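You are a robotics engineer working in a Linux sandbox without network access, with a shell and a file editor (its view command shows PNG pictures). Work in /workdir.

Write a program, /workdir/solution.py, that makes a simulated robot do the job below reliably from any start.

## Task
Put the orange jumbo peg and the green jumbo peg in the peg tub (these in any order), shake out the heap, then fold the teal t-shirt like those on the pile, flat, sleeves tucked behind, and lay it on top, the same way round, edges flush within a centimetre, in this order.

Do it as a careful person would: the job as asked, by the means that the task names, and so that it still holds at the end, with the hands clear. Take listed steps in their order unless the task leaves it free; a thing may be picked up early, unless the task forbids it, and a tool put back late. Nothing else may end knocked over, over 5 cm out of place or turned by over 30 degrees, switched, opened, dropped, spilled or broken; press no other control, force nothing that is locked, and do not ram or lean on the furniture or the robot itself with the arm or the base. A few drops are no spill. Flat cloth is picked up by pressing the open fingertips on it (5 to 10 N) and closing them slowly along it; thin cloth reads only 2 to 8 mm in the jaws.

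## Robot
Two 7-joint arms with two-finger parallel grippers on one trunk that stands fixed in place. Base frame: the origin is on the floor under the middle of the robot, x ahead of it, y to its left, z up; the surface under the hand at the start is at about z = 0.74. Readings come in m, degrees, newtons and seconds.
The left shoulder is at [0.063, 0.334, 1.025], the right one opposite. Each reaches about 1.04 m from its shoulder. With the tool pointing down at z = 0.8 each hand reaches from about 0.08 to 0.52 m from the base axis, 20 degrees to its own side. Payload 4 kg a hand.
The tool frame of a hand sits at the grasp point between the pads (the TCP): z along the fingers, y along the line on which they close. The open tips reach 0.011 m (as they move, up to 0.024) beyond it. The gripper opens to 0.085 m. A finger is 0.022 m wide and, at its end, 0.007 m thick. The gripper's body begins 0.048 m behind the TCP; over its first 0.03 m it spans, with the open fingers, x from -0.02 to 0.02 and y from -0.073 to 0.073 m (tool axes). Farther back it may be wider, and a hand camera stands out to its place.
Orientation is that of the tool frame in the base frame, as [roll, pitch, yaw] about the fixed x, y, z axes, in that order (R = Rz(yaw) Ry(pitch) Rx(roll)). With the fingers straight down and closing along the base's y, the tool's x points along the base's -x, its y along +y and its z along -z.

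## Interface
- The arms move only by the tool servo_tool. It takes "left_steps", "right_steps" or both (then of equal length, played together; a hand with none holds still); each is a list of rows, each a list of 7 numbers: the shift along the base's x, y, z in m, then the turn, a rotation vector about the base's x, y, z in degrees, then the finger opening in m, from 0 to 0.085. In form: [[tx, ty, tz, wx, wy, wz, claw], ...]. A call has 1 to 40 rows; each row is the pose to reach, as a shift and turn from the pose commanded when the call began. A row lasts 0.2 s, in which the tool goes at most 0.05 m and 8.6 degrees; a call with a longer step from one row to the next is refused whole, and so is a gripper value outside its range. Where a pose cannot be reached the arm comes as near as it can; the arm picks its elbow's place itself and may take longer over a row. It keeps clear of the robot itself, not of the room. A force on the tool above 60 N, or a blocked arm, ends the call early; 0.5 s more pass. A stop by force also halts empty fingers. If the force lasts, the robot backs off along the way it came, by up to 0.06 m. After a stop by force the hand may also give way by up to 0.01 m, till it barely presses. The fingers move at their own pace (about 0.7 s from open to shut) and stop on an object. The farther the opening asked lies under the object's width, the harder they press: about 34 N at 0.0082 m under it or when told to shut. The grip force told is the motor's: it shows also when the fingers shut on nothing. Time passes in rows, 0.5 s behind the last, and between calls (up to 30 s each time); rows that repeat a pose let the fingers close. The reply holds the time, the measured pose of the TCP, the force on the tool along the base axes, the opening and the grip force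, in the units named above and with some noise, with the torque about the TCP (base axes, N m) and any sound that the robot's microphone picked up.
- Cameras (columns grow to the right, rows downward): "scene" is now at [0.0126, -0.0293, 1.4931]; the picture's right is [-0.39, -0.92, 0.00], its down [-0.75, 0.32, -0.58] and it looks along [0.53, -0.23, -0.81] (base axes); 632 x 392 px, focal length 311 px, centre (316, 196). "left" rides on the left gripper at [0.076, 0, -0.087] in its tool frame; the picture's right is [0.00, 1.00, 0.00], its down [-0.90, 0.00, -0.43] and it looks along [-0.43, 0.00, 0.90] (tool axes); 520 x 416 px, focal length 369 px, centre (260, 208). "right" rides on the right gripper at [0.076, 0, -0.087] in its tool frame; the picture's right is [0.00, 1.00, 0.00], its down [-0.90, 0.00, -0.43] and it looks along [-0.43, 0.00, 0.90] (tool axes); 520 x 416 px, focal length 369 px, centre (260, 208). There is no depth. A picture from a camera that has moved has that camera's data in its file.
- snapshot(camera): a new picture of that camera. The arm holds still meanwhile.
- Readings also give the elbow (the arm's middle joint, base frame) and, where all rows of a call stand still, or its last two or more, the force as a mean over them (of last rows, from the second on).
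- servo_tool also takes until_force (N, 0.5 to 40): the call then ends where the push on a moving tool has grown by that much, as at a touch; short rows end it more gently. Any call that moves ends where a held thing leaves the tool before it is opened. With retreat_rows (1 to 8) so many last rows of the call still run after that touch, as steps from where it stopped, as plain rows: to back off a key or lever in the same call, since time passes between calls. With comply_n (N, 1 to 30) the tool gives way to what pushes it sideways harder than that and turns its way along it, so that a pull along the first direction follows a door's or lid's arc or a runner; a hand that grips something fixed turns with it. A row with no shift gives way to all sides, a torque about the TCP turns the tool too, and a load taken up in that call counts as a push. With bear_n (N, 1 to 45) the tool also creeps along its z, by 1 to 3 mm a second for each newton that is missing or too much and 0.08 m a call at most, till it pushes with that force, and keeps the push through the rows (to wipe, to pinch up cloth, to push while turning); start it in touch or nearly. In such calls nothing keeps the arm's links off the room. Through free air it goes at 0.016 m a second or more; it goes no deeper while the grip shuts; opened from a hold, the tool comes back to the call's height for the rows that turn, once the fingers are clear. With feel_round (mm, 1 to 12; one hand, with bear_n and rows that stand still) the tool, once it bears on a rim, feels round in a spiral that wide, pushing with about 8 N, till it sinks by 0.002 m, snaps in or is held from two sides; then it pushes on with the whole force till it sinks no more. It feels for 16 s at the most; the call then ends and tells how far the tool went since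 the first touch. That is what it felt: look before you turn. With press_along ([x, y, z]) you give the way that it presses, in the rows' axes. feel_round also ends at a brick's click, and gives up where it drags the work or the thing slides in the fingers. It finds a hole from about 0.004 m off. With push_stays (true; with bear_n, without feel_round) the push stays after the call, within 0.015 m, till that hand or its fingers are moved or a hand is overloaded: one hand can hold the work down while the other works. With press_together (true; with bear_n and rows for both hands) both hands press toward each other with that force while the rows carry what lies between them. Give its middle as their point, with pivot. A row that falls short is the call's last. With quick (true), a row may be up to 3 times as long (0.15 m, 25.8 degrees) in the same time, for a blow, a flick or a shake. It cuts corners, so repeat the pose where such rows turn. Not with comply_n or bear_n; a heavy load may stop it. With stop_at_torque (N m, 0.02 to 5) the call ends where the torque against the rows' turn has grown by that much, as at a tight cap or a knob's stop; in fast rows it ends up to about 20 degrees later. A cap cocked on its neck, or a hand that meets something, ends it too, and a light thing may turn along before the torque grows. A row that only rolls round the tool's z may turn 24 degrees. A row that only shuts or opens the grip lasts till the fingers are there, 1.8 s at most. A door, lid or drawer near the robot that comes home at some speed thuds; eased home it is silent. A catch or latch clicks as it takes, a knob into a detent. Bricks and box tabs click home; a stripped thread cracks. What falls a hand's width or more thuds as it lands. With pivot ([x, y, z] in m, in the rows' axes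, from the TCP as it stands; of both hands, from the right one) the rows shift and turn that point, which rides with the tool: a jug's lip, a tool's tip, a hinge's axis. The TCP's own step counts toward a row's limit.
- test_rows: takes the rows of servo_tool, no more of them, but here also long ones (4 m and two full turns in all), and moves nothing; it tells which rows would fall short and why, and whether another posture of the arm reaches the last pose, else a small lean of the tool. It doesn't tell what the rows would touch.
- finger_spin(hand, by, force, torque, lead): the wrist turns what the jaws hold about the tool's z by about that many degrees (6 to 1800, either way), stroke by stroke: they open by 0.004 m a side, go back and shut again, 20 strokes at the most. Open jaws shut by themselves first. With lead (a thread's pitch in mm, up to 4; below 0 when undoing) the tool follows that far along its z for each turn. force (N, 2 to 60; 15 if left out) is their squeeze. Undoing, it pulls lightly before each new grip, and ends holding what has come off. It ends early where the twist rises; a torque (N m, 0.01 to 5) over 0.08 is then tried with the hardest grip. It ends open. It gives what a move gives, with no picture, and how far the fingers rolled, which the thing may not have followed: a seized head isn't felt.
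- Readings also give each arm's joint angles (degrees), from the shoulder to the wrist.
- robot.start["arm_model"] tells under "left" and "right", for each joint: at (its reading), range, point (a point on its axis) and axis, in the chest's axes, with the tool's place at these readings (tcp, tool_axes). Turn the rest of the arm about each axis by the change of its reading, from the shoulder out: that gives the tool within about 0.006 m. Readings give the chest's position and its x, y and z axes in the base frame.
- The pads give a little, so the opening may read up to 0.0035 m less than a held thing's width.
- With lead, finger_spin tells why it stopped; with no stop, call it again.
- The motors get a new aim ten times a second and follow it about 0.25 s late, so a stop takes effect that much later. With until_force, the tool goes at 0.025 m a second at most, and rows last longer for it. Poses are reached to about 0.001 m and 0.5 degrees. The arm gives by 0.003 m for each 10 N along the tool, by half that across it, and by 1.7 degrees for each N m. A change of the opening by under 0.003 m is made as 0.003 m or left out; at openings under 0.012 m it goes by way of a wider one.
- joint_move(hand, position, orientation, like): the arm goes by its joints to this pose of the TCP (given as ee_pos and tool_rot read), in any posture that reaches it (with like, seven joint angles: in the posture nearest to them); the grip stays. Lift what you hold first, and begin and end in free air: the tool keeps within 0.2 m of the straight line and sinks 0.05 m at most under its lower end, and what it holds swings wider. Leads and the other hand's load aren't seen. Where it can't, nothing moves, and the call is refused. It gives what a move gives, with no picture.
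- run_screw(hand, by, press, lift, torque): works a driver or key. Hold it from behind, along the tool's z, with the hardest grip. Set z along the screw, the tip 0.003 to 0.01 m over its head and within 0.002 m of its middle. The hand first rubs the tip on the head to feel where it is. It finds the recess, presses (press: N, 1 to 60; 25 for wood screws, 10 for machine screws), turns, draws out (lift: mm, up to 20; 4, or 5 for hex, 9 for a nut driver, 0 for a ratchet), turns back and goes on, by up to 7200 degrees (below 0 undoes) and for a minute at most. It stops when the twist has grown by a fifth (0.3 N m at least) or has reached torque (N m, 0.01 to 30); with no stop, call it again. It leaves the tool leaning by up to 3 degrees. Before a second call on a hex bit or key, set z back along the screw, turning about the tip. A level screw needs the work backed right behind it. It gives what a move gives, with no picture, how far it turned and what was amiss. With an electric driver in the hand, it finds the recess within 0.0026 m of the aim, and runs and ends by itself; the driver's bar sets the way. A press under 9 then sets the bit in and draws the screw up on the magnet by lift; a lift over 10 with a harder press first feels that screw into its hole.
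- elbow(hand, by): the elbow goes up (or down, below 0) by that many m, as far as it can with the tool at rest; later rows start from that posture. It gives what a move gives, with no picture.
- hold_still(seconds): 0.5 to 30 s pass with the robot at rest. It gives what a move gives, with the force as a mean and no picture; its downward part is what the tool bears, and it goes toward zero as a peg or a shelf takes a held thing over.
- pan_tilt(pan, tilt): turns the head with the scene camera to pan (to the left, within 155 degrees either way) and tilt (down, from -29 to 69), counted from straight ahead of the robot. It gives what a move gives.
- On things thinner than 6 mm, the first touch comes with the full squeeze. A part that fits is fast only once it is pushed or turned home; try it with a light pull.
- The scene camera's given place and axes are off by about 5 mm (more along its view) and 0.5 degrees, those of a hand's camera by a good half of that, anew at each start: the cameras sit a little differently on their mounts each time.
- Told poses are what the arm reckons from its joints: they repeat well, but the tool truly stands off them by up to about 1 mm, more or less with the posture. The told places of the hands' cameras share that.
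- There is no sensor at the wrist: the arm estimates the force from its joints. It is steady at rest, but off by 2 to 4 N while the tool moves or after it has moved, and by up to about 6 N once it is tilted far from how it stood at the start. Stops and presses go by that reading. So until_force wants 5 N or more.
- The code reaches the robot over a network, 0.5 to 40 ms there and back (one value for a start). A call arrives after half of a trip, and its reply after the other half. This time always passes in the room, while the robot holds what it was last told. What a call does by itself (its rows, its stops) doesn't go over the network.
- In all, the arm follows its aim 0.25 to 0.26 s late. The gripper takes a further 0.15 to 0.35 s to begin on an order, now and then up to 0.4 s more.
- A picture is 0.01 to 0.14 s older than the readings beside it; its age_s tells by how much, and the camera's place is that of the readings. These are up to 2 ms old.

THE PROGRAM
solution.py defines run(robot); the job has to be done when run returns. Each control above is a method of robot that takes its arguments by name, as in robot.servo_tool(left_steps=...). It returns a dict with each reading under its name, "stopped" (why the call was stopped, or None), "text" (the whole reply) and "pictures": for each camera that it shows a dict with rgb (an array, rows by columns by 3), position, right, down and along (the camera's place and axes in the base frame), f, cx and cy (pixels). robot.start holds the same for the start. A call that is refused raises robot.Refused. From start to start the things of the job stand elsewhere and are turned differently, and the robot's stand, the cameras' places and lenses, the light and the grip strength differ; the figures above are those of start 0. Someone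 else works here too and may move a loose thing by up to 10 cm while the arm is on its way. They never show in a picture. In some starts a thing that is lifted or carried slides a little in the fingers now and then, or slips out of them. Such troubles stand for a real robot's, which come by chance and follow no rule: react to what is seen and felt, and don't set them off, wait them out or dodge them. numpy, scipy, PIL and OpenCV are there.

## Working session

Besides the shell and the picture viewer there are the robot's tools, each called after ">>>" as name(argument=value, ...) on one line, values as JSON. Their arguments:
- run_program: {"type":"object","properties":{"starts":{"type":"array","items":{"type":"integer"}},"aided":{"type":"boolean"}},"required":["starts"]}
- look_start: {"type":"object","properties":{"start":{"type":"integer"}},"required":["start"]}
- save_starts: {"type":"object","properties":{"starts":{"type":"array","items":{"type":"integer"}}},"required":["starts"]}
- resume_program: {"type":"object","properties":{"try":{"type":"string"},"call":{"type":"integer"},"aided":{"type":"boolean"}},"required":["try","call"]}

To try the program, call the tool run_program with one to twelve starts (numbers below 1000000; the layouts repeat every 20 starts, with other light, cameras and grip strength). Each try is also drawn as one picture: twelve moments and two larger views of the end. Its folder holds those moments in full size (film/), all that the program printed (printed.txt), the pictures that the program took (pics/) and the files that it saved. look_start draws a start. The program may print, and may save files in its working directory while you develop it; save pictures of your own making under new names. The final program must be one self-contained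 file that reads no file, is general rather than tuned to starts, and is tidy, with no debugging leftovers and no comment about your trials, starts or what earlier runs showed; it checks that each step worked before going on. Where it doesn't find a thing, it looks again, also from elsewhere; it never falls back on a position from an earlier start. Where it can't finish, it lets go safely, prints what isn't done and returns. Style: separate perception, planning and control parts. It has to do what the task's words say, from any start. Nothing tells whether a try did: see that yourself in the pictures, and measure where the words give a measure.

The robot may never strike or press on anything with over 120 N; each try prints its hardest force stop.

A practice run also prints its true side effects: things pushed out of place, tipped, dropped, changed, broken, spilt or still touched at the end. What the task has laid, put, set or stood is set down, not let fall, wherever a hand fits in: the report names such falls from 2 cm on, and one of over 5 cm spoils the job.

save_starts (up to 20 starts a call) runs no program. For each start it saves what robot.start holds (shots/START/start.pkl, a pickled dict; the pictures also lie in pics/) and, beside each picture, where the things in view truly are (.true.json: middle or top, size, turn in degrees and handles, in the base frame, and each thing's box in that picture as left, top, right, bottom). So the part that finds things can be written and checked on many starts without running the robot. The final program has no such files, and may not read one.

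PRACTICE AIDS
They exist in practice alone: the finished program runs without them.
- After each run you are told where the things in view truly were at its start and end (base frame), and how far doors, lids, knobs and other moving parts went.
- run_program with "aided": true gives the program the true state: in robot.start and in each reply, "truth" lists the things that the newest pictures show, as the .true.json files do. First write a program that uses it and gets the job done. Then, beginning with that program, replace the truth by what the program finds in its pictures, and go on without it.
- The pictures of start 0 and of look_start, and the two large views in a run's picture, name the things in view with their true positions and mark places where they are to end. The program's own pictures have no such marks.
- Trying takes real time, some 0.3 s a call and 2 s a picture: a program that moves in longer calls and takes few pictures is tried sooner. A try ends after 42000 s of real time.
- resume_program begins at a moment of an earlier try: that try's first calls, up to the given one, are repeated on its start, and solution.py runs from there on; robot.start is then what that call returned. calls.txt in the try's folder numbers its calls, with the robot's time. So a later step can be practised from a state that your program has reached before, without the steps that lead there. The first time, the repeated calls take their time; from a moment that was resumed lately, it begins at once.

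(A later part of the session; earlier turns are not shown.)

```bash
cd /workdir; cat src/30_planning.py src/40_control.py
```

```text
# ---------------------------------------------------------------- planning

class Bench:
    """The free strip of the table between the pile and the tub, and what stands round it."""

    def __init__(self, pile, tub):
        self.pile, self.tub = pile, tub

    @property
    def near(self):
        return self.pile.centre[0] - self.pile.length / 2

    @property
    def middle(self):
        return (self.pile.centre[1] - self.pile.width / 2 + self.tub.centre[1] + self.tub.width / 2) / 2

    def place(self, ahead, aside=0.0):
        """A place by its way from the pile's near edge and to the left of the strip's middle."""
        return np.array([self.near + ahead, self.middle + aside])

    def obstacles(self, points):
        """How far points lie outside the pile, the tub and the unknown ground behind the pile, each with its top."""
        behind = np.max(self.pile.centre + [0.15, 0.02] - points, -1)
        return ((self.pile.distance(points), PILE_TOP), (self.tub.distance(points), TUB_RIM), (behind, TABLE + 0.12))

    def free(self, points, margin):
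        """Which points lie on the bare table with a margin round them."""
        return (points[..., 0] > self.near - 0.03) & np.all([away > margin for away, _ in self.obstacles(points)], 0)

    def room(self, points):
        """How far points in the air are from the table and what stands on it."""
        heights = points[..., 2]
        return np.min([heights - TABLE] + [np.maximum(away, heights - top)
                                           for away, top in self.obstacles(points[..., :2])], 0)


class Stop:
    """A place for the fingertips, with the bearing that the jaws close along.

    With level set, both fingertips stay equally high. favour is the way that the fingers should best point.
    """

    def __init__(self, tip, jaws, level=False, favour=-UP, gap=0.0):
        self.tip, self.jaws, self.level, self.favour, self.gap = np.array(tip, float), jaws, level, unit(favour), gap

    def poses(self):
        for azimuth in (self.jaws + 90, self.jaws - 90):
            upright = tool(azimuth)
            if self.level:
                leans = [(lean, azimuth) for lean in range(-55, 56, 5)]
            else:
                leans = [(0, 0)] + [(lean, azimuth + k) for lean in (15, 30, 45, 60, 75) for k in range(0, 360, 45)]
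            for lean, toward in leans:
                rot = Rotation.from_rotvec(np.radians(lean) * at(-left_of(heading(toward)), 0.0)) * upright
                yield Pose(self.tip - tip_reach(self.gap) * rot.apply(UP), rot, self.gap)


class Here(Stop):
    """The stop at which a hand already is."""

    def __init__(self, pose):
        super().__init__(pose.tip, pose.jaws, favour=pose.ahead)
        self.pose = pose

    def poses(self):
        yield self.pose


class Planner:
    """Chooses how the hands lean, so that the arms keep at ease and clear of each other and of the bench."""

    def __init__(self, kinematics):
        self.kinematics, self.bench = kinematics, None

    def options(self, hand, stop, other_body=None):
        """The poses that reach a stop, with their postures, bodies and costs."""
        arm, found = self.kinematics[hand], []
        for pose in stop.poses():
            q = arm.posture(pose.p, pose.rot)
            if q is None:
                continue
            body = arm.body(q)
            room = self.bench.room(body) if self.bench else body[:, 2] - TABLE
            cost = (0.02 * np.degrees(np.arccos(np.clip(pose.ahead @ stop.favour, -1, 1)))
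                    + 0.002 * abs(np.degrees(q[6])) + 0.2 * max(0.0, 15 - arm.ease(q))
                    + 200 * max(0.0, 0.008 - np.delete(room - BALLS, FINGER_BALL).min()))
            if other_body is not None:
                cost += self.crowding(body[None], other_body[None])[0, 0]
            found.append((pose, q, body, cost))
        return found

    @staticmethod
    def crowding(left, right):
        """The cost of each pair of bodies for being too near each other."""
        apart = distance.cdist(left.reshape(-1, 3), right.reshape(-1, 3)).reshape(len(left), len(BALLS), len(right), -1)
        room = (apart - BALLS[:, None, None] - BALLS).min((1, 3))
        return 60 * np.maximum(0.0, 0.04 - room) + 300 * np.maximum(0.0, 0.01 - room)

    def easiest_jaws(self, hand, point, wanted, care, other_body=None):
        """The bearing of the jaws for a pinch at a point: the wanted one, unless another is easier by care a degree."""
        def cost(twist):
            options = self.options(hand, Stop(at(point, TABLE + 0.005), wanted + twist, True), other_body)
            return min([o[3] for o in options], default=np.inf) + care * abs(twist)
        return wanted + min((0, -15, 15, -30, 30, -45, 45, -65, 65, 90), key=cost)

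    def track(self, stops, other_body=None):
        """The cheapest poses through stops, each a dict of hand: stop, as a like list with their mean cost."""
        hands = list(stops[0])
        total, trail, before = None, [], None
        for stop in stops:
            options = [self.options(hand, stop[hand], other_body) for hand in hands]
            if not all(options):
                return None, np.inf
            costs = [np.array([o[3] for o in each]) for each in options]
            here = costs[0]
            if len(hands) == 2:
                here = costs[0][:, None] + costs[1] + self.crowding(*(np.array([o[2] for o in each]) for each in options))
            picks = []
            if before:
                for axis, (old, new) in enumerate(zip(before, options)):
                    joints = [np.degrees([o[1][4:] for o in each]) for each in (old, new)]
                    turns = [np.array([o[0].rot.as_quat() for o in each]) for each in (old, new)]
                    angle = np.degrees(2 * np.arccos(np.clip(np.abs(turns[0] @ turns[1].T), 0, 1)))
                    jump = np.abs(joints[0][:, None] - joints[1]).max(2)
                    ways = np.moveaxis(total, axis, -1)[..., None] + (angle / 40) ** 2 + 100 * (jump > 110)
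                    picks.append(np.moveaxis(ways.argmin(-2), -1, axis))
                    total = np.moveaxis(ways.min(-2), -1, axis)
                here = here + total
            total, before = here, options
            trail.append((options, picks))
        index = list(np.unravel_index(total.argmin(), total.shape))
        track = []
        for options, picks in reversed(trail):
            track.append({hand: each[k][0] for hand, each, k in zip(hands, options, index)})
            for axis in reversed(range(len(picks))):
                index[axis] = picks[axis][tuple(index)]
        return track[::-1], float(total.min()) / len(stops)

    def best_track(self, choices, other_body=None, good=1.5):
        """The track of the first list of stops that is good, or else of the cheapest."""
        best = (None, 8.0)
        for stops in choices:
            best = min(best, self.track(stops, other_body), key=lambda plan: plan[1])
            if best[1] < good:
                break
        if best[0] is None:
            raise Trouble("the arms can't get there")
        return best[0]

    def lookout(self, hand, centre, height, other_body=None):
        """A pose that puts a hand's camera as straight above a place as the arm can."""
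        arm = self.kinematics[hand]
        for tilt in range(0, 50, 7):
            for azimuth in (0.0, arm.azimuth(centre) / 2, arm.azimuth(centre)):
                rot = tool(azimuth, CAMERA_PITCH - tilt)
                camera = at(centre - height * np.tan(np.radians(tilt)) * heading(azimuth), TABLE + height)
                pose = Pose(camera - rot.apply(CAMERA_PLACE), rot, OPEN)
                q = arm.posture(pose.p, pose.rot)
                if q is not None and arm.ease(q) > 6 and (
                        other_body is None or self.crowding(arm.body(q)[None], other_body[None])[0, 0] == 0):
                    return pose
        raise Trouble("no place to look from")


def tub_stops(tub, spot):
    """Over a spot in the tub, given along its length, and down to its floor; a peg comes to lie across the tub."""
    return [Stop(at(tub.place(spot, 0.0), z), bearing(tub.ahead), True) for z in (TUB_RIM + 0.025, TABLE + 0.01)]


def heap_grip(cloth, bench):
    """A pinch point a little inside the heap's farthest tip that is on the bare table, and the way out there."""
    points = cloth.map.points(cloth.depth > 0.015)
    for margin in (0.05, 0.015):
        free = points[bench.free(points, margin)]
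        if len(free):
            point = free[np.linalg.norm(free - cloth.points.mean(0), axis=1).argmax()]
            return point, cloth.outward(point)
    raise Trouble("no part of the shirt lies on the bare table")


def trail_stops(bench, hand, grip, jaws):
    """One hand lifts the shirt clear of the table, then draws it toward its own side so that the far tip trails."""
    way, centre = SIDE[hand] * heading(70), bench.place(0.21)
    path = [(-0.13, 0.58), (-0.15, 0.52), (-0.08, 0.42), (0.05, 0.30), (0.19, 0.21), (0.33, 0.15)]
    stops = [Stop(at((grip + centre - 0.13 * way) / 2, TABLE + 0.28), jaws)]
    return stops + [Stop(at(centre + along * way, TABLE + height), jaws) for along, height in path]


class Pair:
    """Where two hands hold the shirt: the middle between them, the bearing from right to left, and the spacing."""

    def __init__(self, tips, jaws):
        self.centre, line = (tips["left"] + tips["right"])[:2] / 2, (tips["left"] - tips["right"])[:2]
        self.bearing, self.span = bearing(line), float(np.linalg.norm(line))
        self.twist = {hand: jaws[hand] - self.bearing for hand in HANDS}

    def stops(self, centre, z, facing=90.0, span=None, **how):
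        half = (self.span if span is None else span) / 2 * heading(facing)
        return {hand: Stop(at(centre + SIDE[hand] * half, z), facing + self.twist[hand], **how) for hand in HANDS}

    def carry(self, centre, facing, low, high, least=1):
        """Stops that take the pair to another place and bearing, rising from one height to another."""
        turn = wrap(facing - self.bearing)
        count = max(least, int(np.ceil(abs(turn) / 30)))
        return [self.stops(self.centre + share * (centre - self.centre), TABLE + low + share * (high - low),
                           self.bearing + share * turn) for share in np.arange(1, count + 1) / count]


def lay_stops(pair, end, way, drop):
    """The hanging shirt touches down and is drawn out flat along a bearing till the hands are at the end; they leave."""
    travel = drop + 0.06
    path = [(0.88, 0.88), (0.5, 0.46), (0.11, 0.08), (0.0, 0.0)]
    stops = pair.carry(end - travel * heading(way), way + 90, drop + 0.06, drop + 0.03)
    stops += [pair.stops(end - back * travel * heading(way), TABLE + 0.016 + up * drop, way + 90,
                         favour=at(0.4 * heading(way), -1.0)) for back, up in path]
    return stops + [pair.stops(end + ahead * heading(way), TABLE + up, way + 90, favour=at(0.4 * heading(way), -1.0))
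                    for ahead, up in ((0.025, 0.035), (0.0, 0.16))]


# ---------------------------------------------------------------- control

class Arms:
    """The arms, moved by absolute poses, with the head and the cameras."""

    def __init__(self, robot, kinematics):
        self.robot, self.kinematics = robot, kinematics
        self.reply, self.head = robot.start, robot.start["head pan, tilt"]
        self.pose = {}
        for hand in HANDS:
            gap = 0.0 if self.reply[hand + "_grasp_force"] > 3 else min(OPEN, self.gap(hand))
            self.pose[hand] = self.measured(hand, gap)

    def measured(self, hand, gap):
        rot = Rotation.from_euler("xyz", self.reply[hand + "_tool_rot"], degrees=True)
        return Pose(self.reply[hand + "_ee_pos"], rot, gap)

    def gap(self, hand):
        return self.reply[hand + "_finger_gap"]

    def force(self, hand):
        return np.array(self.reply[hand + "_contact_force"])

    def body(self, hand):
        return self.kinematics[hand].body(np.radians(self.reply[hand + "_joint angles"]))

    def play(self, rows, **options):
        """Run lists of poses, one per hand. Returns why the robot stopped early, or None."""
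        count = max(len(r) for r in rows.values())
        rows = {hand: r + [r[-1]] * (count - len(r)) for hand, r in rows.items()}
        for first in range(0, count, 40):
            steps = {}
            for hand, poses in rows.items():
                now = self.pose[hand]
                steps[hand + "_steps"] = [
                    [*(pose.p - now.p).tolist(), *(pose.rot * now.rot.inv()).as_rotvec(degrees=True).tolist(),
                     float(np.clip(pose.gap, 0.0, OPEN))] for pose in poses[first:first + 40]]
            self.reply = self.robot.servo_tool(**steps, **options)
            trouble = self.reply["stopped"]
            for hand, poses in rows.items():
                aim = poses[first:first + 40][-1]
                there = self.measured(hand, aim.gap)
                miss = np.linalg.norm(there.p - aim.p)
                if "out of reach" in self.reply["text"] and (miss > 0.006 or aim.angle_to(there) > 4):
                    trouble = trouble or "out of reach"
                self.pose[hand] = there if trouble or "bear_n" in options or miss > 0.004 else aim
            if trouble:
                return trouble
        return None

    def rows(self, waypoints, step=0.045, turn=8.0, rest=0):
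        """Rows through waypoints, each a dict of hand: pose; the hands reach each waypoint together."""
        rows = {hand: [] for point in waypoints for hand in point}
        now = {hand: self.pose[hand] for hand in rows}
        for point in waypoints:
            goal = {**now, **point}
            count = int(np.ceil(max(max(np.linalg.norm(goal[h].p - now[h].p) / step,
                                        goal[h].angle_to(now[h]) / turn, 1.0) for h in rows)))
            for hand in rows:
                rows[hand] += [now[hand].toward(goal[hand], k / count) for k in range(1, count + 1)]
            now = goal
        return {hand: r + [r[-1]] * rest for hand, r in rows.items()}

    def go(self, *waypoints, step=0.045, turn=8.0, rest=0, **options):
        return self.play(self.rows(waypoints, step, turn, rest), **options)

    def set_gap(self, hands, gap, rows=1, **options):
        return self.play({hand: [self.pose[hand].toward(self.pose[hand].but(gap=gap), k / rows)
                                 for k in range(1, rows + 1)] for hand in hands}, **options)

    def shift(self, hand, by, **options):
        return self.go({hand: self.pose[hand].but(shift=by)}, **options)

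    def holds(self, hand, thickness):
        return self.pose[hand].gap <= thickness < self.gap(hand)

    def travel(self, hand, pose):
        """Go through free air to a pose, in the elbow-up posture."""
        now = self.pose[hand]
        if now.tip[2] < TABLE + 0.095 or abs(now.gap - pose.gap) > 0.002:
            self.go({hand: now.but(gap=pose.gap, shift=max(0.0, TABLE + 0.1 - now.tip[2]) * UP)})
        q = self.kinematics[hand].posture(pose.p, pose.rot)
        like = {} if q is None else {"like": np.degrees(q).tolist()}
        try:
            self.reply = self.robot.joint_move(hand=hand, position=pose.p.tolist(),
                                               orientation=pose.rot.as_euler("xyz", degrees=True).tolist(), **like)
            self.pose[hand] = self.measured(hand, pose.gap)
        except self.robot.Refused:
            self.go({hand: pose})
        if np.linalg.norm(self.pose[hand].p - pose.p) > 0.02:
            raise Trouble(f"the {hand} hand didn't get through")

    def park(self, *hands):
        for hand in hands:
            pose = Pose([0.36, 0.46 * SIDE[hand], 1.1], tool(15 * SIDE[hand], 75), OPEN)
            if np.linalg.norm(self.pose[hand].p - pose.p) > 0.01:
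                self.travel(hand, pose)

    def turn_head(self, pan, tilt):
        if np.abs(np.subtract(self.head, (pan, tilt))).max() > 1:
            self.reply, self.head = self.robot.pan_tilt(pan=float(pan), tilt=float(tilt)), (pan, tilt)

    def view(self, camera):
        picture = self.robot.snapshot(camera=camera)["pictures"][camera]
        return View(picture, self.gap(camera) if camera in HANDS else None)


class ClothHands:
    """What the hands do with cloth. Each move checks that they still hold it."""

    PINCH_GAP, LOOSE_GAP = 0.042, 0.026

    def __init__(self, arms):
        self.arms = arms

    def holds(self, hand):
        return self.arms.holds(hand, 0.0008)

    def check(self, hands, stopped=None):
        for hand in hands:
            if not self.holds(hand):
                raise Trouble(f"the {hand} hand doesn't hold the shirt")
        if stopped:
            raise Trouble(f"the move was stopped: {stopped}")

    def hover(self, poses):
        for hand, pose in poses.items():
            self.arms.travel(hand, pose.opened(OPEN).but(shift=0.045 * UP - 0.07 * pose.ahead))

    def pinch(self, poses, floor=TABLE, thickness=0.01):
        """Press the open fingertips on the cloth and close them slowly along it."""
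        def seated(clear):
            return {hand: pose.opened(self.PINCH_GAP).but(
                shift=(floor + clear + 0.011 * abs(pose.rot.as_matrix()[2, 0]) - pose.tip[2]) * UP)
                for hand, pose in poses.items()}

        bias = np.clip(np.mean([self.arms.force(hand)[2] for hand in poses]), 0.0, 3.0)
        stopped = self.arms.go(seated(thickness + 0.03), seated(thickness + 0.008), seated(thickness))
        if not stopped:
            gaps = [self.PINCH_GAP] * (2 + round(thickness / 0.003)) + list(np.linspace(0.8, 0, 5) * self.PINCH_GAP) + [0.0]
            stopped = self.arms.play({hand: [self.arms.pose[hand].but(gap=gap) for gap in gaps] for hand in poses},
                                     bear_n=float(7 + bias), press_along=[0, 0, -1])
        self.check(poses, stopped)

    def carry(self, track, step=0.04, rest=0):
        self.check(track[0], self.arms.go(*track, step=step, rest=rest))

    def shake(self, hands, stroke=0.09):
        poses = {hand: self.arms.pose[hand] for hand in hands}
        self.check(hands, self.arms.play({hand: [pose.but(shift=-stroke * UP), pose] * 2 + [pose]
                                          for hand, pose in poses.items()}, quick=True))

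    def pair(self):
        poses = self.arms.pose
        return Pair({hand: poses[hand].tip for hand in HANDS}, {hand: poses[hand].jaws for hand in HANDS})

    def stretch(self, widest):
        """Draw the hands apart till the cloth between them is taut."""
        pair = self.pair()
        way = at(heading(pair.bearing), 0.0)

        def apart(by):
            return {hand: self.arms.pose[hand].but(shift=SIDE[hand] * by / 2 * way) for hand in HANDS}

        def tension():
            return (self.arms.force("right") - self.arms.force("left")) @ way / 2

        if tension() < 3 and widest > pair.span + 0.004:
            self.arms.go(apart(widest - pair.span), step=0.005, until_force=5)
            if tension() > 5:
                self.arms.go(apart(-0.002 * tension()))
        self.check(HANDS)

    def release(self, track):
        """Open the fingers a little and leave along a track."""
        self.arms.set_gap(track[0], self.LOOSE_GAP)
        self.arms.go(*[{hand: pose.but(gap=self.LOOSE_GAP) for hand, pose in poses.items()} for poses in track], step=0.03)

    def put_down(self, place):
        """Lower whatever a hand still holds to a place on the table, and let go."""
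        held = [hand for hand in HANDS if self.holds(hand)]
        for hand in HANDS:
            if hand not in held:
                self.arms.park(hand)
        if held:
            middle = np.mean([self.arms.pose[hand].tip for hand in held], 0)
            if middle[2] > TABLE + 0.05:
                over = at(place - middle[:2], max(0.0, TABLE + 0.15 - middle[2]))
                self.arms.go({hand: self.arms.pose[hand].but(shift=over) for hand in held})
                for height, options in ((0.07, {}), (0.005, {"step": 0.005, "until_force": 6})):
                    self.arms.go({hand: self.arms.pose[hand].but(shift=(TABLE + height - self.arms.pose[hand].tip[2]) * UP)
                                  for hand in held}, **options)
            self.arms.set_gap(held, 0.04)
            self.arms.park(*held)
```

```bash
cd /workdir; cat src/50_job.py; cat dev/hooks.py dev/x.py dev/mk.sh; cat dev/lib.py
```

```text
# ---------------------------------------------------------------- the job

class Lookout:
    """Finds the things of the job: roughly with the head, then from above with a hand."""

    HEAD_TURNS = ((-5, 55), (-35, 50), (25, 50), (-5, 69), (-5, 38))

    def __init__(self, arms, planner):
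        self.arms, self.planner = arms, planner

    def from_above(self, hand, centre, height):
        pose = self.planner.lookout(hand, centre, height, self.arms.body(OTHER[hand]))
        self.arms.travel(hand, pose.but(gap=0.0) if self.arms.holds(hand, PEG_THICKNESS) else pose)
        return self.arms.view(hand)

    def places(self, colour, z, least_area, last):
        """Places to look at: where the thing was last, then wherever the head sees its colour."""
        if last is not None:
            yield last
        for pan, tilt in self.HEAD_TURNS:
            self.arms.turn_head(pan, tilt)
            points, _ = find_patch(self.arms.view("scene"), colour, (0.8, 0.0), z, 0.68, least_area, 0.004)
            if points is not None:
                yield points.mean(0)

    def tub(self, last=None):
        """The tub's box, and a view of it and of the table before it."""
        for place in self.places("purple", TUB_RIM, 0.004, last):
            for _ in range(2):
                view = self.from_above("right", place - [0.1, 0.0], 0.42)
                points, whole = find_patch(view, "purple", place, TUB_RIM, 0.3, 0.004)
                if points is None:
                    break
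                box = tightest_box(points)
                if whole and 0.09 < box.width and box.length < 0.16 and np.linalg.norm(box.centre - place) < 0.06:
                    return box, view
                place = box.centre
        raise Trouble("the peg tub isn't to be found")

    def pile(self, last=None):
        """The box of the pile's top."""
        for place in self.places("pink", PILE_TOP, 0.015, last):
            for _ in range(3):
                view = self.from_above("left", place, 0.42)
                points, whole = find_patch(view, "pink", place, PILE_TOP - 0.01, 0.3, 0.015)
                if points is None:
                    break
                box = pile_box(points)
                if whole and 0.15 < box.width and box.length < 0.27 and np.linalg.norm(box.centre - place) < 0.03:
                    return box
                place = box.centre
        raise Trouble("the pile isn't to be found")

    def peg(self, colour, tub, view):
        """A peg's middle and the way to its jaws."""
        views = [view]
        for offset in ((-0.25, 0.0), (-0.1, 0.25), (0.1, 0.0), (-0.1, -0.15), None):
            peg = find_peg(views[-1], colour, views[-1].position[:2], 0.27)
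            if peg:
                return peg
            if offset:
                views.append(self.from_above("right", tub.centre + offset, 0.4))
        for view in views:
            peg = find_peg(view, colour, view.position[:2], 0.27, [PEG_ON_ARM])
            if peg:
                return peg
        raise Trouble(f"the {colour} peg isn't to be found")

    def shirt(self, last=None):
        """All of the shirt, as it lies."""
        for place in self.places("teal", TABLE + 0.02, 0.008, last):
            for height in (0.58, 0.62, 0.68):
                hand = "left" if place[1] > 0.05 else "right"
                self.arms.park(OTHER[hand])
                cloth = Cloth(self.from_above(hand, place - [0.07, 0.0], height), place)
                if not cloth.found:
                    break
                if cloth.whole:
                    return cloth
                place = (cloth.points.min(0) + cloth.points.max(0)) / 2
        raise Trouble("the teal t-shirt isn't to be found")


class Job:
    """The steps of the task. Each looks, acts, and looks again till its work is seen to be done."""

    def __init__(self, robot):
        kinematics = {hand: Kinematics(robot.start, hand) for hand in HANDS}
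        self.arms, self.planner = Arms(robot, kinematics), Planner(kinematics)
        self.hands, self.look = ClothHands(self.arms), Lookout(self.arms, self.planner)
        self.bench = None

    def survey(self):
        self.arms.park("right", "left")
        pile = self.look.pile()
        self.arms.park("left")
        self.bench = self.planner.bench = Bench(pile, self.look.tub()[0])

    def plan(self, hand, stops):
        track = self.planner.best_track([[{hand: stop} for stop in stops]], self.arms.body(OTHER[hand]))
        return [poses[hand] for poses in track]

    def put_pegs_away(self):
        for _ in range(10):
            self.bench.tub, view = self.look.tub(self.bench.tub.centre)
            inside = {colour: peg_in_tub(view, colour, self.bench.tub) for colour in ("green", "orange")}
            missing = [colour for colour, place in inside.items() if place is None]
            if not missing:
                return
            taken = [self.bench.tub.local(place)[0] for place in inside.values() if place is not None]
            spot = -0.021 if taken and taken[0] > 0 else 0.021
            peg = self.look.peg(missing[0], self.bench.tub, view)
            try:
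                self.set_peg_down(self.pick_peg(missing[0], peg, spot), spot)
            except Trouble as trouble:
                print(f"{missing[0]} peg: {trouble}")
                self.hands.put_down(self.bench.tub.centre + [-0.2, 0.0])
        raise Trouble("the pegs aren't both in the tub")

    def pick_peg(self, colour, peg, spot):
        """Take a peg by its spring. Returns the way from the fingertips to its middle, in the tool's axes."""
        arms, hand = self.arms, "right"
        for _ in range(4):
            over = Stop(at(peg[0], TABLE + 0.011), bearing(peg[1]) + 90, True)
            grasp = self.plan(hand, [over] + tub_stops(self.bench.tub, spot))[0]
            arms.travel(hand, grasp.but(shift=0.12 * UP, gap=OPEN))
            before, peg = peg, find_peg(arms.view(hand), colour, peg[0], 0.15, [PEG_ON_SIDE, PEG_ON_ARM])
            if peg is None:
                raise Trouble("it is no longer where it was")
            if np.linalg.norm(peg[0] - before[0]) < 0.015 and abs(peg[1] @ before[1]) > 0.97:
                break
        middle, way = peg
        rot = Rotation.from_euler("z", wrap(bearing(way) - bearing(before[1]), 180), degrees=True) * grasp.rot
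        grasp = Pose(at(middle + 0.007 * way, TABLE) - tip_reach(0.037) * rot.apply(UP), rot, 0.037)
        arms.go({hand: grasp.but(shift=0.06 * UP)})
        arms.go({hand: grasp.but(shift=-0.002 * UP)}, step=0.003, until_force=6)
        if arms.pose[hand].tip[2] > TABLE + 0.019:
            raise Trouble("a finger met something")
        arms.shift(hand, 0.003 * UP)
        arms.set_gap([hand], 0.0)
        arms.shift(hand, (TUB_RIM + 0.025 - arms.pose[hand].tip[2]) * UP)
        return rot.inv().apply(at(-0.007 * way, 0.0))

    def set_peg_down(self, offset, spot):
        arms, hand = self.arms, "right"
        for _ in range(3):
            if not arms.holds(hand, PEG_THICKNESS):
                break
            over, low = (pose.but(shift=-pose.rot.apply(offset)) for pose in
                         self.plan(hand, [Here(arms.pose[hand])] + tub_stops(self.bench.tub, spot))[1:])
            arms.go({hand: over}, step=0.03)
            if arms.holds(hand, PEG_THICKNESS) and tub_stayed(arms.view(hand), self.bench.tub):
                arms.go({hand: low}, step=0.003, until_force=5)
                if arms.pose[hand].tip[2] < TUB_RIM - 0.012:
                    arms.set_gap([hand], 0.03)
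                    arms.shift(hand, 0.09 * UP)
                    return
            self.bench.tub, _ = self.look.tub(self.bench.tub.centre)
        raise Trouble("it doesn't go into the tub" if arms.holds(hand, PEG_THICKNESS) else "it isn't in the fingers")

    def shake_out(self, cloth):
        """Pass the shirt from tip to farthest tip, shaking it each time, and lay it out between two far tips."""
        point, outward = heap_grip(cloth, self.bench)
        hand, thickness = ("left" if point[1] > self.bench.middle else "right"), 0.02
        self.arms.park(OTHER[hand])
        for least_length in (None, 0.47, 0.42, 0.38, 0.0):
            holder = OTHER[hand]
            if least_length is not None:
                point, outward, length = self.trailing_tip(hand)
                thickness = 0.01
            jaws = self.planner.easiest_jaws(hand, point, bearing(outward) + 90, 0.003, self.arms.body(holder))
            first = Stop(at(point, TABLE + 0.005), jaws, True)
            track = self.plan(hand, [first, Stop(at(point, TABLE + 0.12), jaws)])
            self.hands.hover({hand: track[0]})
            self.hands.pinch({hand: track[0]}, thickness=thickness)
            if least_length is not None:
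                if length > least_length and self.hands.holds(holder):
                    break
                self.arms.park(holder)
            track = self.plan(hand, [Here(self.arms.pose[hand])] + trail_stops(self.bench, hand, point, jaws))
            self.hands.carry([{hand: pose} for pose in track[1:3]])
            self.hands.shake([hand])
            self.hands.carry([{hand: pose} for pose in track[3:]])
            hand = holder
        self.raise_pair(0.42, 0.53)
        self.lay_pair(self.bench.place(0.43, 0.05), 0.0, 0.28)

    def trailing_tip(self, hand):
        """A pinch point at the tip that trails from the other hand, the way out there, and the cloth's length."""
        held = self.arms.pose[OTHER[hand]].tip
        near = self.bench.place(0.21) + SIDE[hand] * 0.1 * heading(70)
        cloth = Cloth(self.look.from_above(hand, near - [0.04, 0.0], 0.42), near, half=0.3)
        if not cloth.found:
            raise Trouble("the shirt's trailing end isn't in view")
        tip = cloth.extreme(cloth.points[np.linalg.norm(cloth.points - held[:2], axis=1).argmax()] - held[:2])
        outward = cloth.outward(tip)
        if not self.bench.free(tip, 0.01):
            raise Trouble("the shirt's trailing end isn't on the bare table")
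        return tip - 0.016 * outward, outward, float(np.linalg.norm(at(tip, TABLE) - held))

    def here(self):
        return {hand: Here(self.arms.pose[hand]) for hand in HANDS}

    def raise_pair(self, height, widest):
        """Lift the shirt in both hands before the robot, draw it taut and shake it."""
        stops = self.hands.pair().carry(self.bench.place(0.17), 90.0, 0.05, height, 3)
        self.hands.carry(self.planner.best_track([[self.here()] + stops])[1:])
        self.hands.stretch(widest)
        self.hands.shake(HANDS)

    def lay_pair(self, end, way, drop):
        track = self.planner.best_track([[self.here()] + lay_stops(self.hands.pair(), end, way, drop)])
        self.hands.carry(track[1:-2], step=0.035)
        self.hands.release(track[-2:])
        self.arms.park("left", "right")



# ================= DEV ONLY =================
import time as _time, traceback as _tb
np.set_printoptions(precision=3,suppress=True,linewidth=200)
def log(*a):
    with open('log.txt','a') as f: f.write(' '.join(str(x) for x in a)+'\n')
class Spy:
    def __init__(s,r): s.r=r;s.start=r.start;s.Refused=r.Refused;s.n=0;s.t=_time.time();s.truth=r.start.get('truth')
    def shirt(s):
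        for t in s.truth or []:
            if 'teal' in t['name']: return t
    def __getattr__(s,name):
        f=getattr(s.r,name)
        def g(**k):
            try: rep=f(**k)
            except s.Refused as e:
                log('REFUSED',name,str(e)[:300]);raise
            s.n+=1
            if rep.get('truth'): s.truth=rep['truth']
            if name=='snapshot':
                t=s.shirt()
                log(f'#{s.n} snap',k['camera'],*(['own',np.array(t['own_corners']).ravel(),'neck',t['neck'],'open',t['lies_open'],'top',t['top_z']] if t and rep.get('truth') else []))
            elif 'time' in rep:
                hs=[h for h in HANDS if h+'_steps' in k or k.get('hand')==h]
                o={a:b for a,b in k.items() if not a.endswith('_steps') and a not in('position','orientation','like','hand')}
                n=len(k.get('left_steps') or k.get('right_steps') or [])
                log(f'#{s.n}',name[:5],n,o or '',f"t={rep['time']} real={_time.time()-s.t:.0f}",('STOP '+rep['stopped'][:110]) if rep['stopped'] else '',*[l[:160] for l in rep['text'].split('\n') if 'reach' in l or 'sound' in l or 'heard' in l])
                for h in hs: log('     ',h[0],np.array(rep[h+'_ee_pos']),'F',rep[h+'_contact_force'],'gap',rep[h+'_finger_gap'],rep[h+'_grasp_force'],'q',np.array(rep[h+'_joint angles']).round().astype(int))
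            return rep
        return g
def _spy_on(cls,name,show):
    f=getattr(cls,name)
    def g(*a,**k):
        t=_time.time();r=f(*a,**k);log('  >',name,show(r,*a[1:]),f'({_time.time()-t:.1f}s)' if _time.time()-t>1 and cls is Planner else '');return r
    setattr(cls,name,g)
_spy_on(Planner,'track',lambda r,*a:(round(r[1],2),r[0] and {h[0]:[int(round(np.degrees(np.arccos(min(1,-t[h].ahead[2]))))) for t in r[0]] for h in r[0][0]}))
_spy_on(Job,'trailing_tip',lambda r,*a:r)
_shake=ClothHands.shake
def _shake2(s,*a,**k):
    _shake(s,*a,**k);s.arms.view('scene')
ClothHands.shake=_shake2
def dev(fn):
    def run(robot):
        try: fn(Spy(robot))
        except Exception: log(_tb.format_exc());print('EXC',_tb.format_exc()[-100:])
    return run
@dev
def run(robot):
    job=Job(robot)
    job.survey()
    log('pile',job.bench.pile.centre,bearing(job.bench.pile.ahead),job.bench.pile.length,job.bench.pile.width,'tub',job.bench.tub.centre)
    job.put_pegs_away()
    job.arms.park('right')
    for k in range(2):
        try:
            job.shake_out(job.look.shirt())
            break
        except Trouble as t:
            log('TROUBLE',t);print(t)
            job.hands.put_down(job.bench.place(0.2))
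    job.look.shirt(job.bench.place(0.3))
    job.arms.park('left','right');job.arms.view('scene')
#!/bin/bash
# mk.sh : build solution.py = src + dev hooks + helpers + experiment
cd /workdir; cat src/*.py dev/hooks.py dev/common.py dev/x.py > solution.py; python3 -m py_compile solution.py
from util import *
import runpy
_s=''.join(open(f).read() for f in sorted(glob.glob('/workdir/src/*.py')))
exec(compile(_s,'src','exec'),globals())
def V(f): return View(loadpic(f),None if 'scene' in f else OPEN)
def pics(pat): return sorted(glob.glob('/workdir/runs/'+pat+'.png'))
def truth(n): return json.load(open(f'/workdir/shots/{n%20}/pics/000_scene.true.json'))['things']
def disp(m): return np.ascontiguousarray((np.clip(m.rgb,0,1)*255).astype('u1').transpose(1,0,2)[::-1,::-1])
def px(m,P):
    c=m.cells(np.atleast_2d(P));n=m.rgb.shape[0];return np.round(np.c_[n-1-c[:,1],n-1-c[:,0]]).astype(np.int32)
def drawfit(c,f,label=''):
    im=disp(c.map);e=(c.mask^ndimage.binary_erosion(c.mask)).T[::-1,::-1];im[e]=(255,255,255)
    if f:
        cv2.polylines(im,[px(c.map,[f.place(*p) for p in BODY])],True,(255,0,0))
        cv2.putText(im,f'c{f.cover:.2f} s{f.spill:.2f} h{f.hem:.2f} t{f.top:.2f}',(4,40),0,.6,(255,255,0),2)
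    cv2.putText(im,label+f' A{c.area:.3f} {"F" if c.front_up else ""} {"" if c.whole else "cut"}',(4,18),0,.6,(255,255,0),2)
    return im
```

```bash
cd /workdir; cat dev/t.py dev/benches.py dev/last.py dev/show.py dev/tv.py; ls runs
```

```text
from benches import *
import pickle
start=pickle.load(open('/workdir/shots/19/start.pkl','rb'))
K={h:Kinematics(start,h) for h in HANDS}
park={h:K[h].body(K[h].posture(np.array([0.36,0.46*SIDE[h],1.1]),tool(15*SIDE[h],75))) for h in HANDS}
for n in (19,4,6,13,14,15,17):
    P=Planner(K);b=P.bench=bench_of(n);out=f'{n} ';E={}
    for h in HANDS:
        pt=b.place(0.21)+SIDE[h]*0.13*heading(70)
        j=P.easiest_jaws(h,pt,160,0.003)
        T,c=P.track([{h:s} for s in [Stop(at(pt,.745),j,True)]+trail_stops(b,h,pt,j)],park[OTHER[h]])
        out+=f'{h} j{j} c{c:.2f} ';E[h]=T
    for h in HANDS:
        o=OTHER[h];body=K[o].body(K[o].posture(E[o][-1][o].p,E[o][-1][o].rot))
        near=b.place(0.21)+SIDE[h]*0.1*heading(70)
        L=P.lookout(h,near-[.04,0],0.42,body);out+=f'| tilt{np.degrees(np.arccos(-L.ahead[2]))-25.5:.0f}'
        poses={h:E[h][0][h],o:E[o][-1][o]};pr=Pair({k:p.tip for k,p in poses.items()},{k:p.jaws for k,p in poses.items()})
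        T,c=P.track([{k:Here(p) for k,p in poses.items()}]+pr.carry(b.place(0.17),90,0.05,0.42,3));out+=f' raise{c:.2f}'
        poses={k:p.but(shift=[0,SIDE[k]*(0.49-pr.span)/2,0]) for k,p in T[-1].items()};pr=Pair({k:p.tip for k,p in poses.items()},{k:p.jaws for k,p in poses.items()})
        T,c=P.track([{k:Here(p) for k,p in poses.items()}]+lay_stops(pr,b.place(0.43,0.05),0,0.28));out+=f' lay{c:.2f}'
    for h in HANDS: out+=f" {h[0]}{np.degrees(np.arccos(-P.lookout(h,b.place(0.2),0.58).ahead[2]))-25.5:.0f}"
    print(out)
from lib import *
import time
def bench_of(n):
    T=truth(n);g=lambda s:[t for t in T if s in t['name'] and 'centre' in t]
    def box(t,l,w):
        a=heading(wrap(t['yaw']+90,180));P=np.array([[i*l/2,j*w/2] for i in(-1,1) for j in(-1,1)]*3)@np.array([a,left_of(a)])+t['centre'][:2]
        return Box(P,a)
    return Bench(box(g('pink')[0],.229,.189),box(g('tub')[0],.125,.11)) if g('pink') and g('tub') else None
if __name__=='__main__':
  for n in range(20):
    b=bench_of(n)
    print(n,b and (round(b.near,3),round(b.middle,3),round(2*(b.pile.centre[1]-.095-b.middle),3),b.tub.centre-b.place(0)))
"""last.py run [k] : top views of the last hand picture of each start with fit and truth"""
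import sys,re
from lib import *
ims=[]
for d in sorted(glob.glob(f'/workdir/runs/{sys.argv[1]}_start*'),key=lambda d:int(d.split('start')[1])):
    fs=sorted(glob.glob(d+'/pics/*left.png')+glob.glob(d+'/pics/*right.png'));f=fs[-int(sys.argv[2]) if len(sys.argv)>2 else -1]
    v=V(f);c=Cloth(v,v.position[:2]+[0.07,0]);c=Cloth(v,(c.points.min(0)+c.points.max(0))/2,half=0.32)
    im=drawfit(c,ShirtFit(c),d.split('start')[1])
    tf=f.replace('.png','.true.json')
    if os.path.exists(tf):
        for t in json.load(open(tf))['things']:
            if 'teal' in t['name']:
                for p,col in zip(t['own_corners']+[t['neck']],[(255,128,0)]*2+[(255,0,255)]*2+[(255,255,255)]): cv2.circle(im,tuple(px(c.map,p[:2])[0].tolist()),3,col,-1)
    ims.append(im)
mont(ims,5,'/workdir/view/a.png',1.15)
import sys
from util import *
# usage: show.py cols scale run:pattern ...
cols=int(sys.argv[1]);sc=float(sys.argv[2]);ims=[]
for a in sys.argv[3:]:
    r,pat=a.split(':')
    for d in sorted(glob.glob(f'/workdir/runs/{r}')):
        rng=None
        if '@' in pat: p,rng=pat.split('@')
        else: p=pat
        fs=sorted(glob.glob(f'{d}/{p}.*g' if '/' in p else f'{d}/pics/{p}.png'))
        if rng: fs=eval(f'fs[{rng}]'.replace(';',':')); fs=fs if isinstance(fs,list) else [fs]
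        for f in fs:
            im=np.array(Image.open(f).convert('RGB'))
            cv2.putText(im,d.split('start')[-1]+' '+os.path.basename(f)[:-4],(4,20),0,.7,(255,255,0),2)
            ims.append(im)
mont(ims,cols,'/workdir/view/a.png',sc)
"""tv.py cols x0 x1 y0 y1 res run:pic ... : rectified top views with grid -> view/a.png"""
import sys
from util import *
cols=int(sys.argv[1]);x0,x1,y0,y1,res=map(float,sys.argv[2:7]);ims=[]
for a in sys.argv[7:]:
    r,pat=a.split(':');z=0.745
    if '=' in pat: pat,z=pat.split('=');z=float(z)
    rng=None
    if '@' in pat: pat,rng=pat.split('@')
    for d in sorted(glob.glob(f'/workdir/runs/{r}')):
        fs=sorted(glob.glob(f'{d}/pics/{pat}.png'))
        if rng: fs=eval(f'fs[{rng}]'.replace(';',':')); fs=fs if isinstance(fs,list) else [fs]
        for f in fs:
            im=top(loadpic(f),x0,x1,y0,y1,res,z)
            cv2.putText(im,d.split('start')[-1]+' '+os.path.basename(f)[:-4],(30,im.shape[0]-6),0,.5,(255,255,0),1)
            ims.append(im)
mont(ims,cols,'/workdir/view/a.png')
002_start8
003_start18
003_start4
003_start8
003_start9
004_start18
004_start4
004_start8
004_start9
005_start14
005_start18
005_start19
005_start4
005_start8
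005_start9
006_start19
007_start19
008_start19
009_start19
010_start19
011_start19
012_start19
013_start19
014_start0
014_start1
014_start10
014_start11
014_start13
014_start14
014_start15
014_start17
014_start3
014_start5
014_start6
014_start7
015_start20
015_start22
015_start24
015_start26
015_start28
015_start31
015_start33
015_start34
016_start40
016_start43
016_start44
016_start45
016_start46
016_start50
016_start53
016_start54
016_start55
016_start57
```

```bash
cd /workdir; cd dev; python3 last.py 016; ls ../runs/016_start44; cat ../runs/016_start44/log.txt | tail -60
```

```text
calls.txt
film
film.png
log.txt
pics
printed.txt
solution.py
#69 servo 11 {'bear_n': 8.4, 'press_along': [0, 0, -1]} t=168.3 real=575 
      r [ 0.487 -0.007  0.766] F [-1.1, 1.3, 7.5] gap 0.0032 33.7 q [36 49 -2 88  2 43 39]
#70 servo 1  t=170.2 real=609 
      l [0.658 0.347 0.914] F [0.2, 0.6, 0.1] gap 0.0847 0.1 q [-2 45 -2 63  1 71 -6]
#71 joint 0  t=173.3 real=660 
      l [0.359 0.461 1.1  ] F [-1.3, -0.3, 0.6] gap 0.0847 0.1 q [-22  -9   4 106  -3  68  11]
  > track (0.71, {'r': [1, 15, 45, 45, 30, 0, 0, 0]}) 
#72 servo 16  t=177.3 real=708 
      r [0.574 0.148 1.333] F [-0.7, -0.1, 2.2] gap 0.0032 34.1 q [48 34  1 21 12 82 31]
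#73 servo 5 {'quick': True} t=181.0 real=745 
      r [0.575 0.148 1.333] F [0.4, 1.1, 1.4] gap 0.0032 33.7 q [49 33  2 23 10 80 31]
#74 snap scene own [0.541 0.176 1.    0.59  0.155 0.845 0.616 0.195 0.879 0.587 0.141 1.31 ] neck [0.645, 0.125, 1.117] open 0.13 top 1.331
#75 servo 19  t=185.4 real=799 
      r [ 0.432 -0.274  0.915] F [-0.5, 0.8, 1.2] gap 0.0032 33.5 q [  9  18   1 111   0  50  68]
#76 joint 0  t=188.8 real=836 
      l [0.508 0.129 1.049] F [-1.0, 0.5, 0.5] gap 0.0847 0.1 q [ 31  11  -2 100  18  49 -42]
#77 snap left own [ 0.489 -0.064  0.742  0.583  0.121  0.742  0.569  0.127  0.762  0.428 -0.29   0.892] neck [0.561, -0.123, 0.773] open 0.42 top 0.906
  > trailing_tip (array([0.567, 0.115]), array([0.449, 0.893]), 0.4534757259621541) 
  > track (0.17, {'l': [0, 0]}) 
#78 joint 0  t=192.0 real=871 
      l [0.567 0.115 0.87 ] F [-2.4, 0.4, 2.2] gap 0.0847 0.1 q [ 23  42   1  79  -1  59 -86]
#79 servo 4  t=193.3 real=885 
      l [0.566 0.116 0.772] F [1.2, -0.5, 1.8] gap 0.042 0.0 q [ 24  50   1  83  -2  47 -85]
#80 servo 11 {'bear_n': 9.2, 'press_along': [0, 0, -1]} t=197.2 real=944 
      l [0.567 0.115 0.767] F [-0.6, -1.2, 8.8] gap 0.0041 30.9 q [ 23  50   1  84  -2  46 -84]
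  > track (0.56, {'l': [0, 0, 0, 0], 'r': [0, 0, 0, 15]}) 
#81 servo 13  t=201.4 real=1007 
      l [0.504 0.243 1.181] F [-2.0, -0.7, 0.0] gap 0.0041 30.7 q [ 17  20  10  56  -3 104 -91]
      r [ 0.5   -0.166  1.183] F [0.8, 0.0, 0.6] gap 0.0032 33.7 q [26 18 -6 62 16 95 66]
#82 servo 12 {'until_force': 5} t=204.1 real=1044 STOP stopped in row 11 (right hand): the force on the tool changed by as much as was asked; the commanded pose now 
      l [0.505 0.284 1.181] F [-1.7, -2.4, 1.1] gap 0.0041 29.5 q [ 12  20  11  58  -4 103 -85]
      r [ 0.5   -0.209  1.182] F [1.4, 1.6, 2.1] gap 0.0032 33.9 q [21 15 -5 66 15 92 71]
#83 servo 5 {'quick': True} t=206.1 real=1073 
      l [0.505 0.284 1.18 ] F [-0.2, -2.7, -1.5] gap 0.0041 29.6 q [ 12  20  11  58  -4 103 -85]
      r [ 0.5   -0.209  1.183] F [0.1, 4.1, 1.3] gap 0.0032 34.0 q [20 15 -6 66 15 92 71]
#84 snap scene own [ 0.517  0.074  0.962  0.507  0.298  1.154  0.507  0.298  1.176  0.507 -0.228  1.165] neck [0.548, 0.037, 1.11] open 0.21 top 1.179
  > track (0.95, {'l': [0, 0, 15, 15, 30, 30, 30, 30], 'r': [15, 0, 15, 15, 15, 15, 15, 15]}) 
#85 servo 20  t=211.4 real=1158 
      l [0.764 0.321 0.777] F [-1.3, -2.7, 3.8] gap 0.0041 29.4 q [ 23  75  36  37  -5  73 -92]
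      r [ 0.759 -0.163  0.78 ] F [0.3, 2.9, 1.1] gap 0.0032 33.7 q [12 61 -6 59 10 46 76]
#86 servo 1  t=213.3 real=1181 
      l [0.763 0.323 0.776] F [-0.3, 0.1, 2.4] gap 0.0261 0.0 q [ 22  75  36  36  -5  74 -92]
      r [ 0.759 -0.163  0.781] F [-1.2, 1.7, 1.6] gap 0.0261 0.0 q [12 61 -6 59 10 46 76]
#87 servo 8  t=215.6 real=1194 
      l [0.755 0.328 0.92 ] F [-1.1, -1.2, 0.1] gap 0.0261 0.0 q [ 27  48  34  72  -6  44 -85]
      r [ 0.758 -0.163  0.924] F [0.9, 1.2, 0.4] gap 0.0261 0.0 q [12 52 -8 49  9 64 78]
#88 servo 1  t=216.9 real=1195 
      l [0.755 0.328 0.921] F [-0.8, -0.8, 0.8] gap 0.0853 0.2 q [ 27  48  34  72  -6  44 -85]
#89 joint 0  t=222.4 real=1199 
      l [0.36  0.459 1.101] F [-1.1, -1.8, -1.0] gap 0.0853 0.1 q [-25  -9   1 106  -3  68  12]
#90 servo 1  t=223.9 real=1200 
      r [ 0.759 -0.163  0.924] F [0.5, 0.9, 1.6] gap 0.0853 0.1 q [12 52 -8 49  9 64 78]
#91 joint 0  t=228.0 real=1203 
      r [ 0.359 -0.46   1.1  ] F [1.5, 1.4, -0.3] gap 0.0853 0.2 q [-25  -9   1 106  -3  68  12]
#92 joint 0  t=231.9 real=1206 
      r [0.534 0.036 1.209] F [-0.7, 0.1, 0.8] gap 0.0853 0.1 q [ 46  28  -1  44  19  90 -44]
#93 snap right own [ 0.585  0.107  0.742  0.778  0.314  0.745  0.784  0.306  0.764  0.778 -0.179  0.751] neck [0.758, 0.072, 0.742] open 0.39 top 0.778
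#94 joint 0  t=235.9 real=1209 
      r [ 0.36 -0.46  1.1 ] F [0.9, 2.0, 2.1] gap 0.0853 0.0 q [-24  -9   3 106  -3  68  12]
#95 snap scene own [ 0.585  0.107  0.742  0.778  0.314  0.745  0.784  0.306  0.764  0.778 -0.179  0.751] neck [0.758, 0.072, 0.742] open 0.39 top 0.778
```

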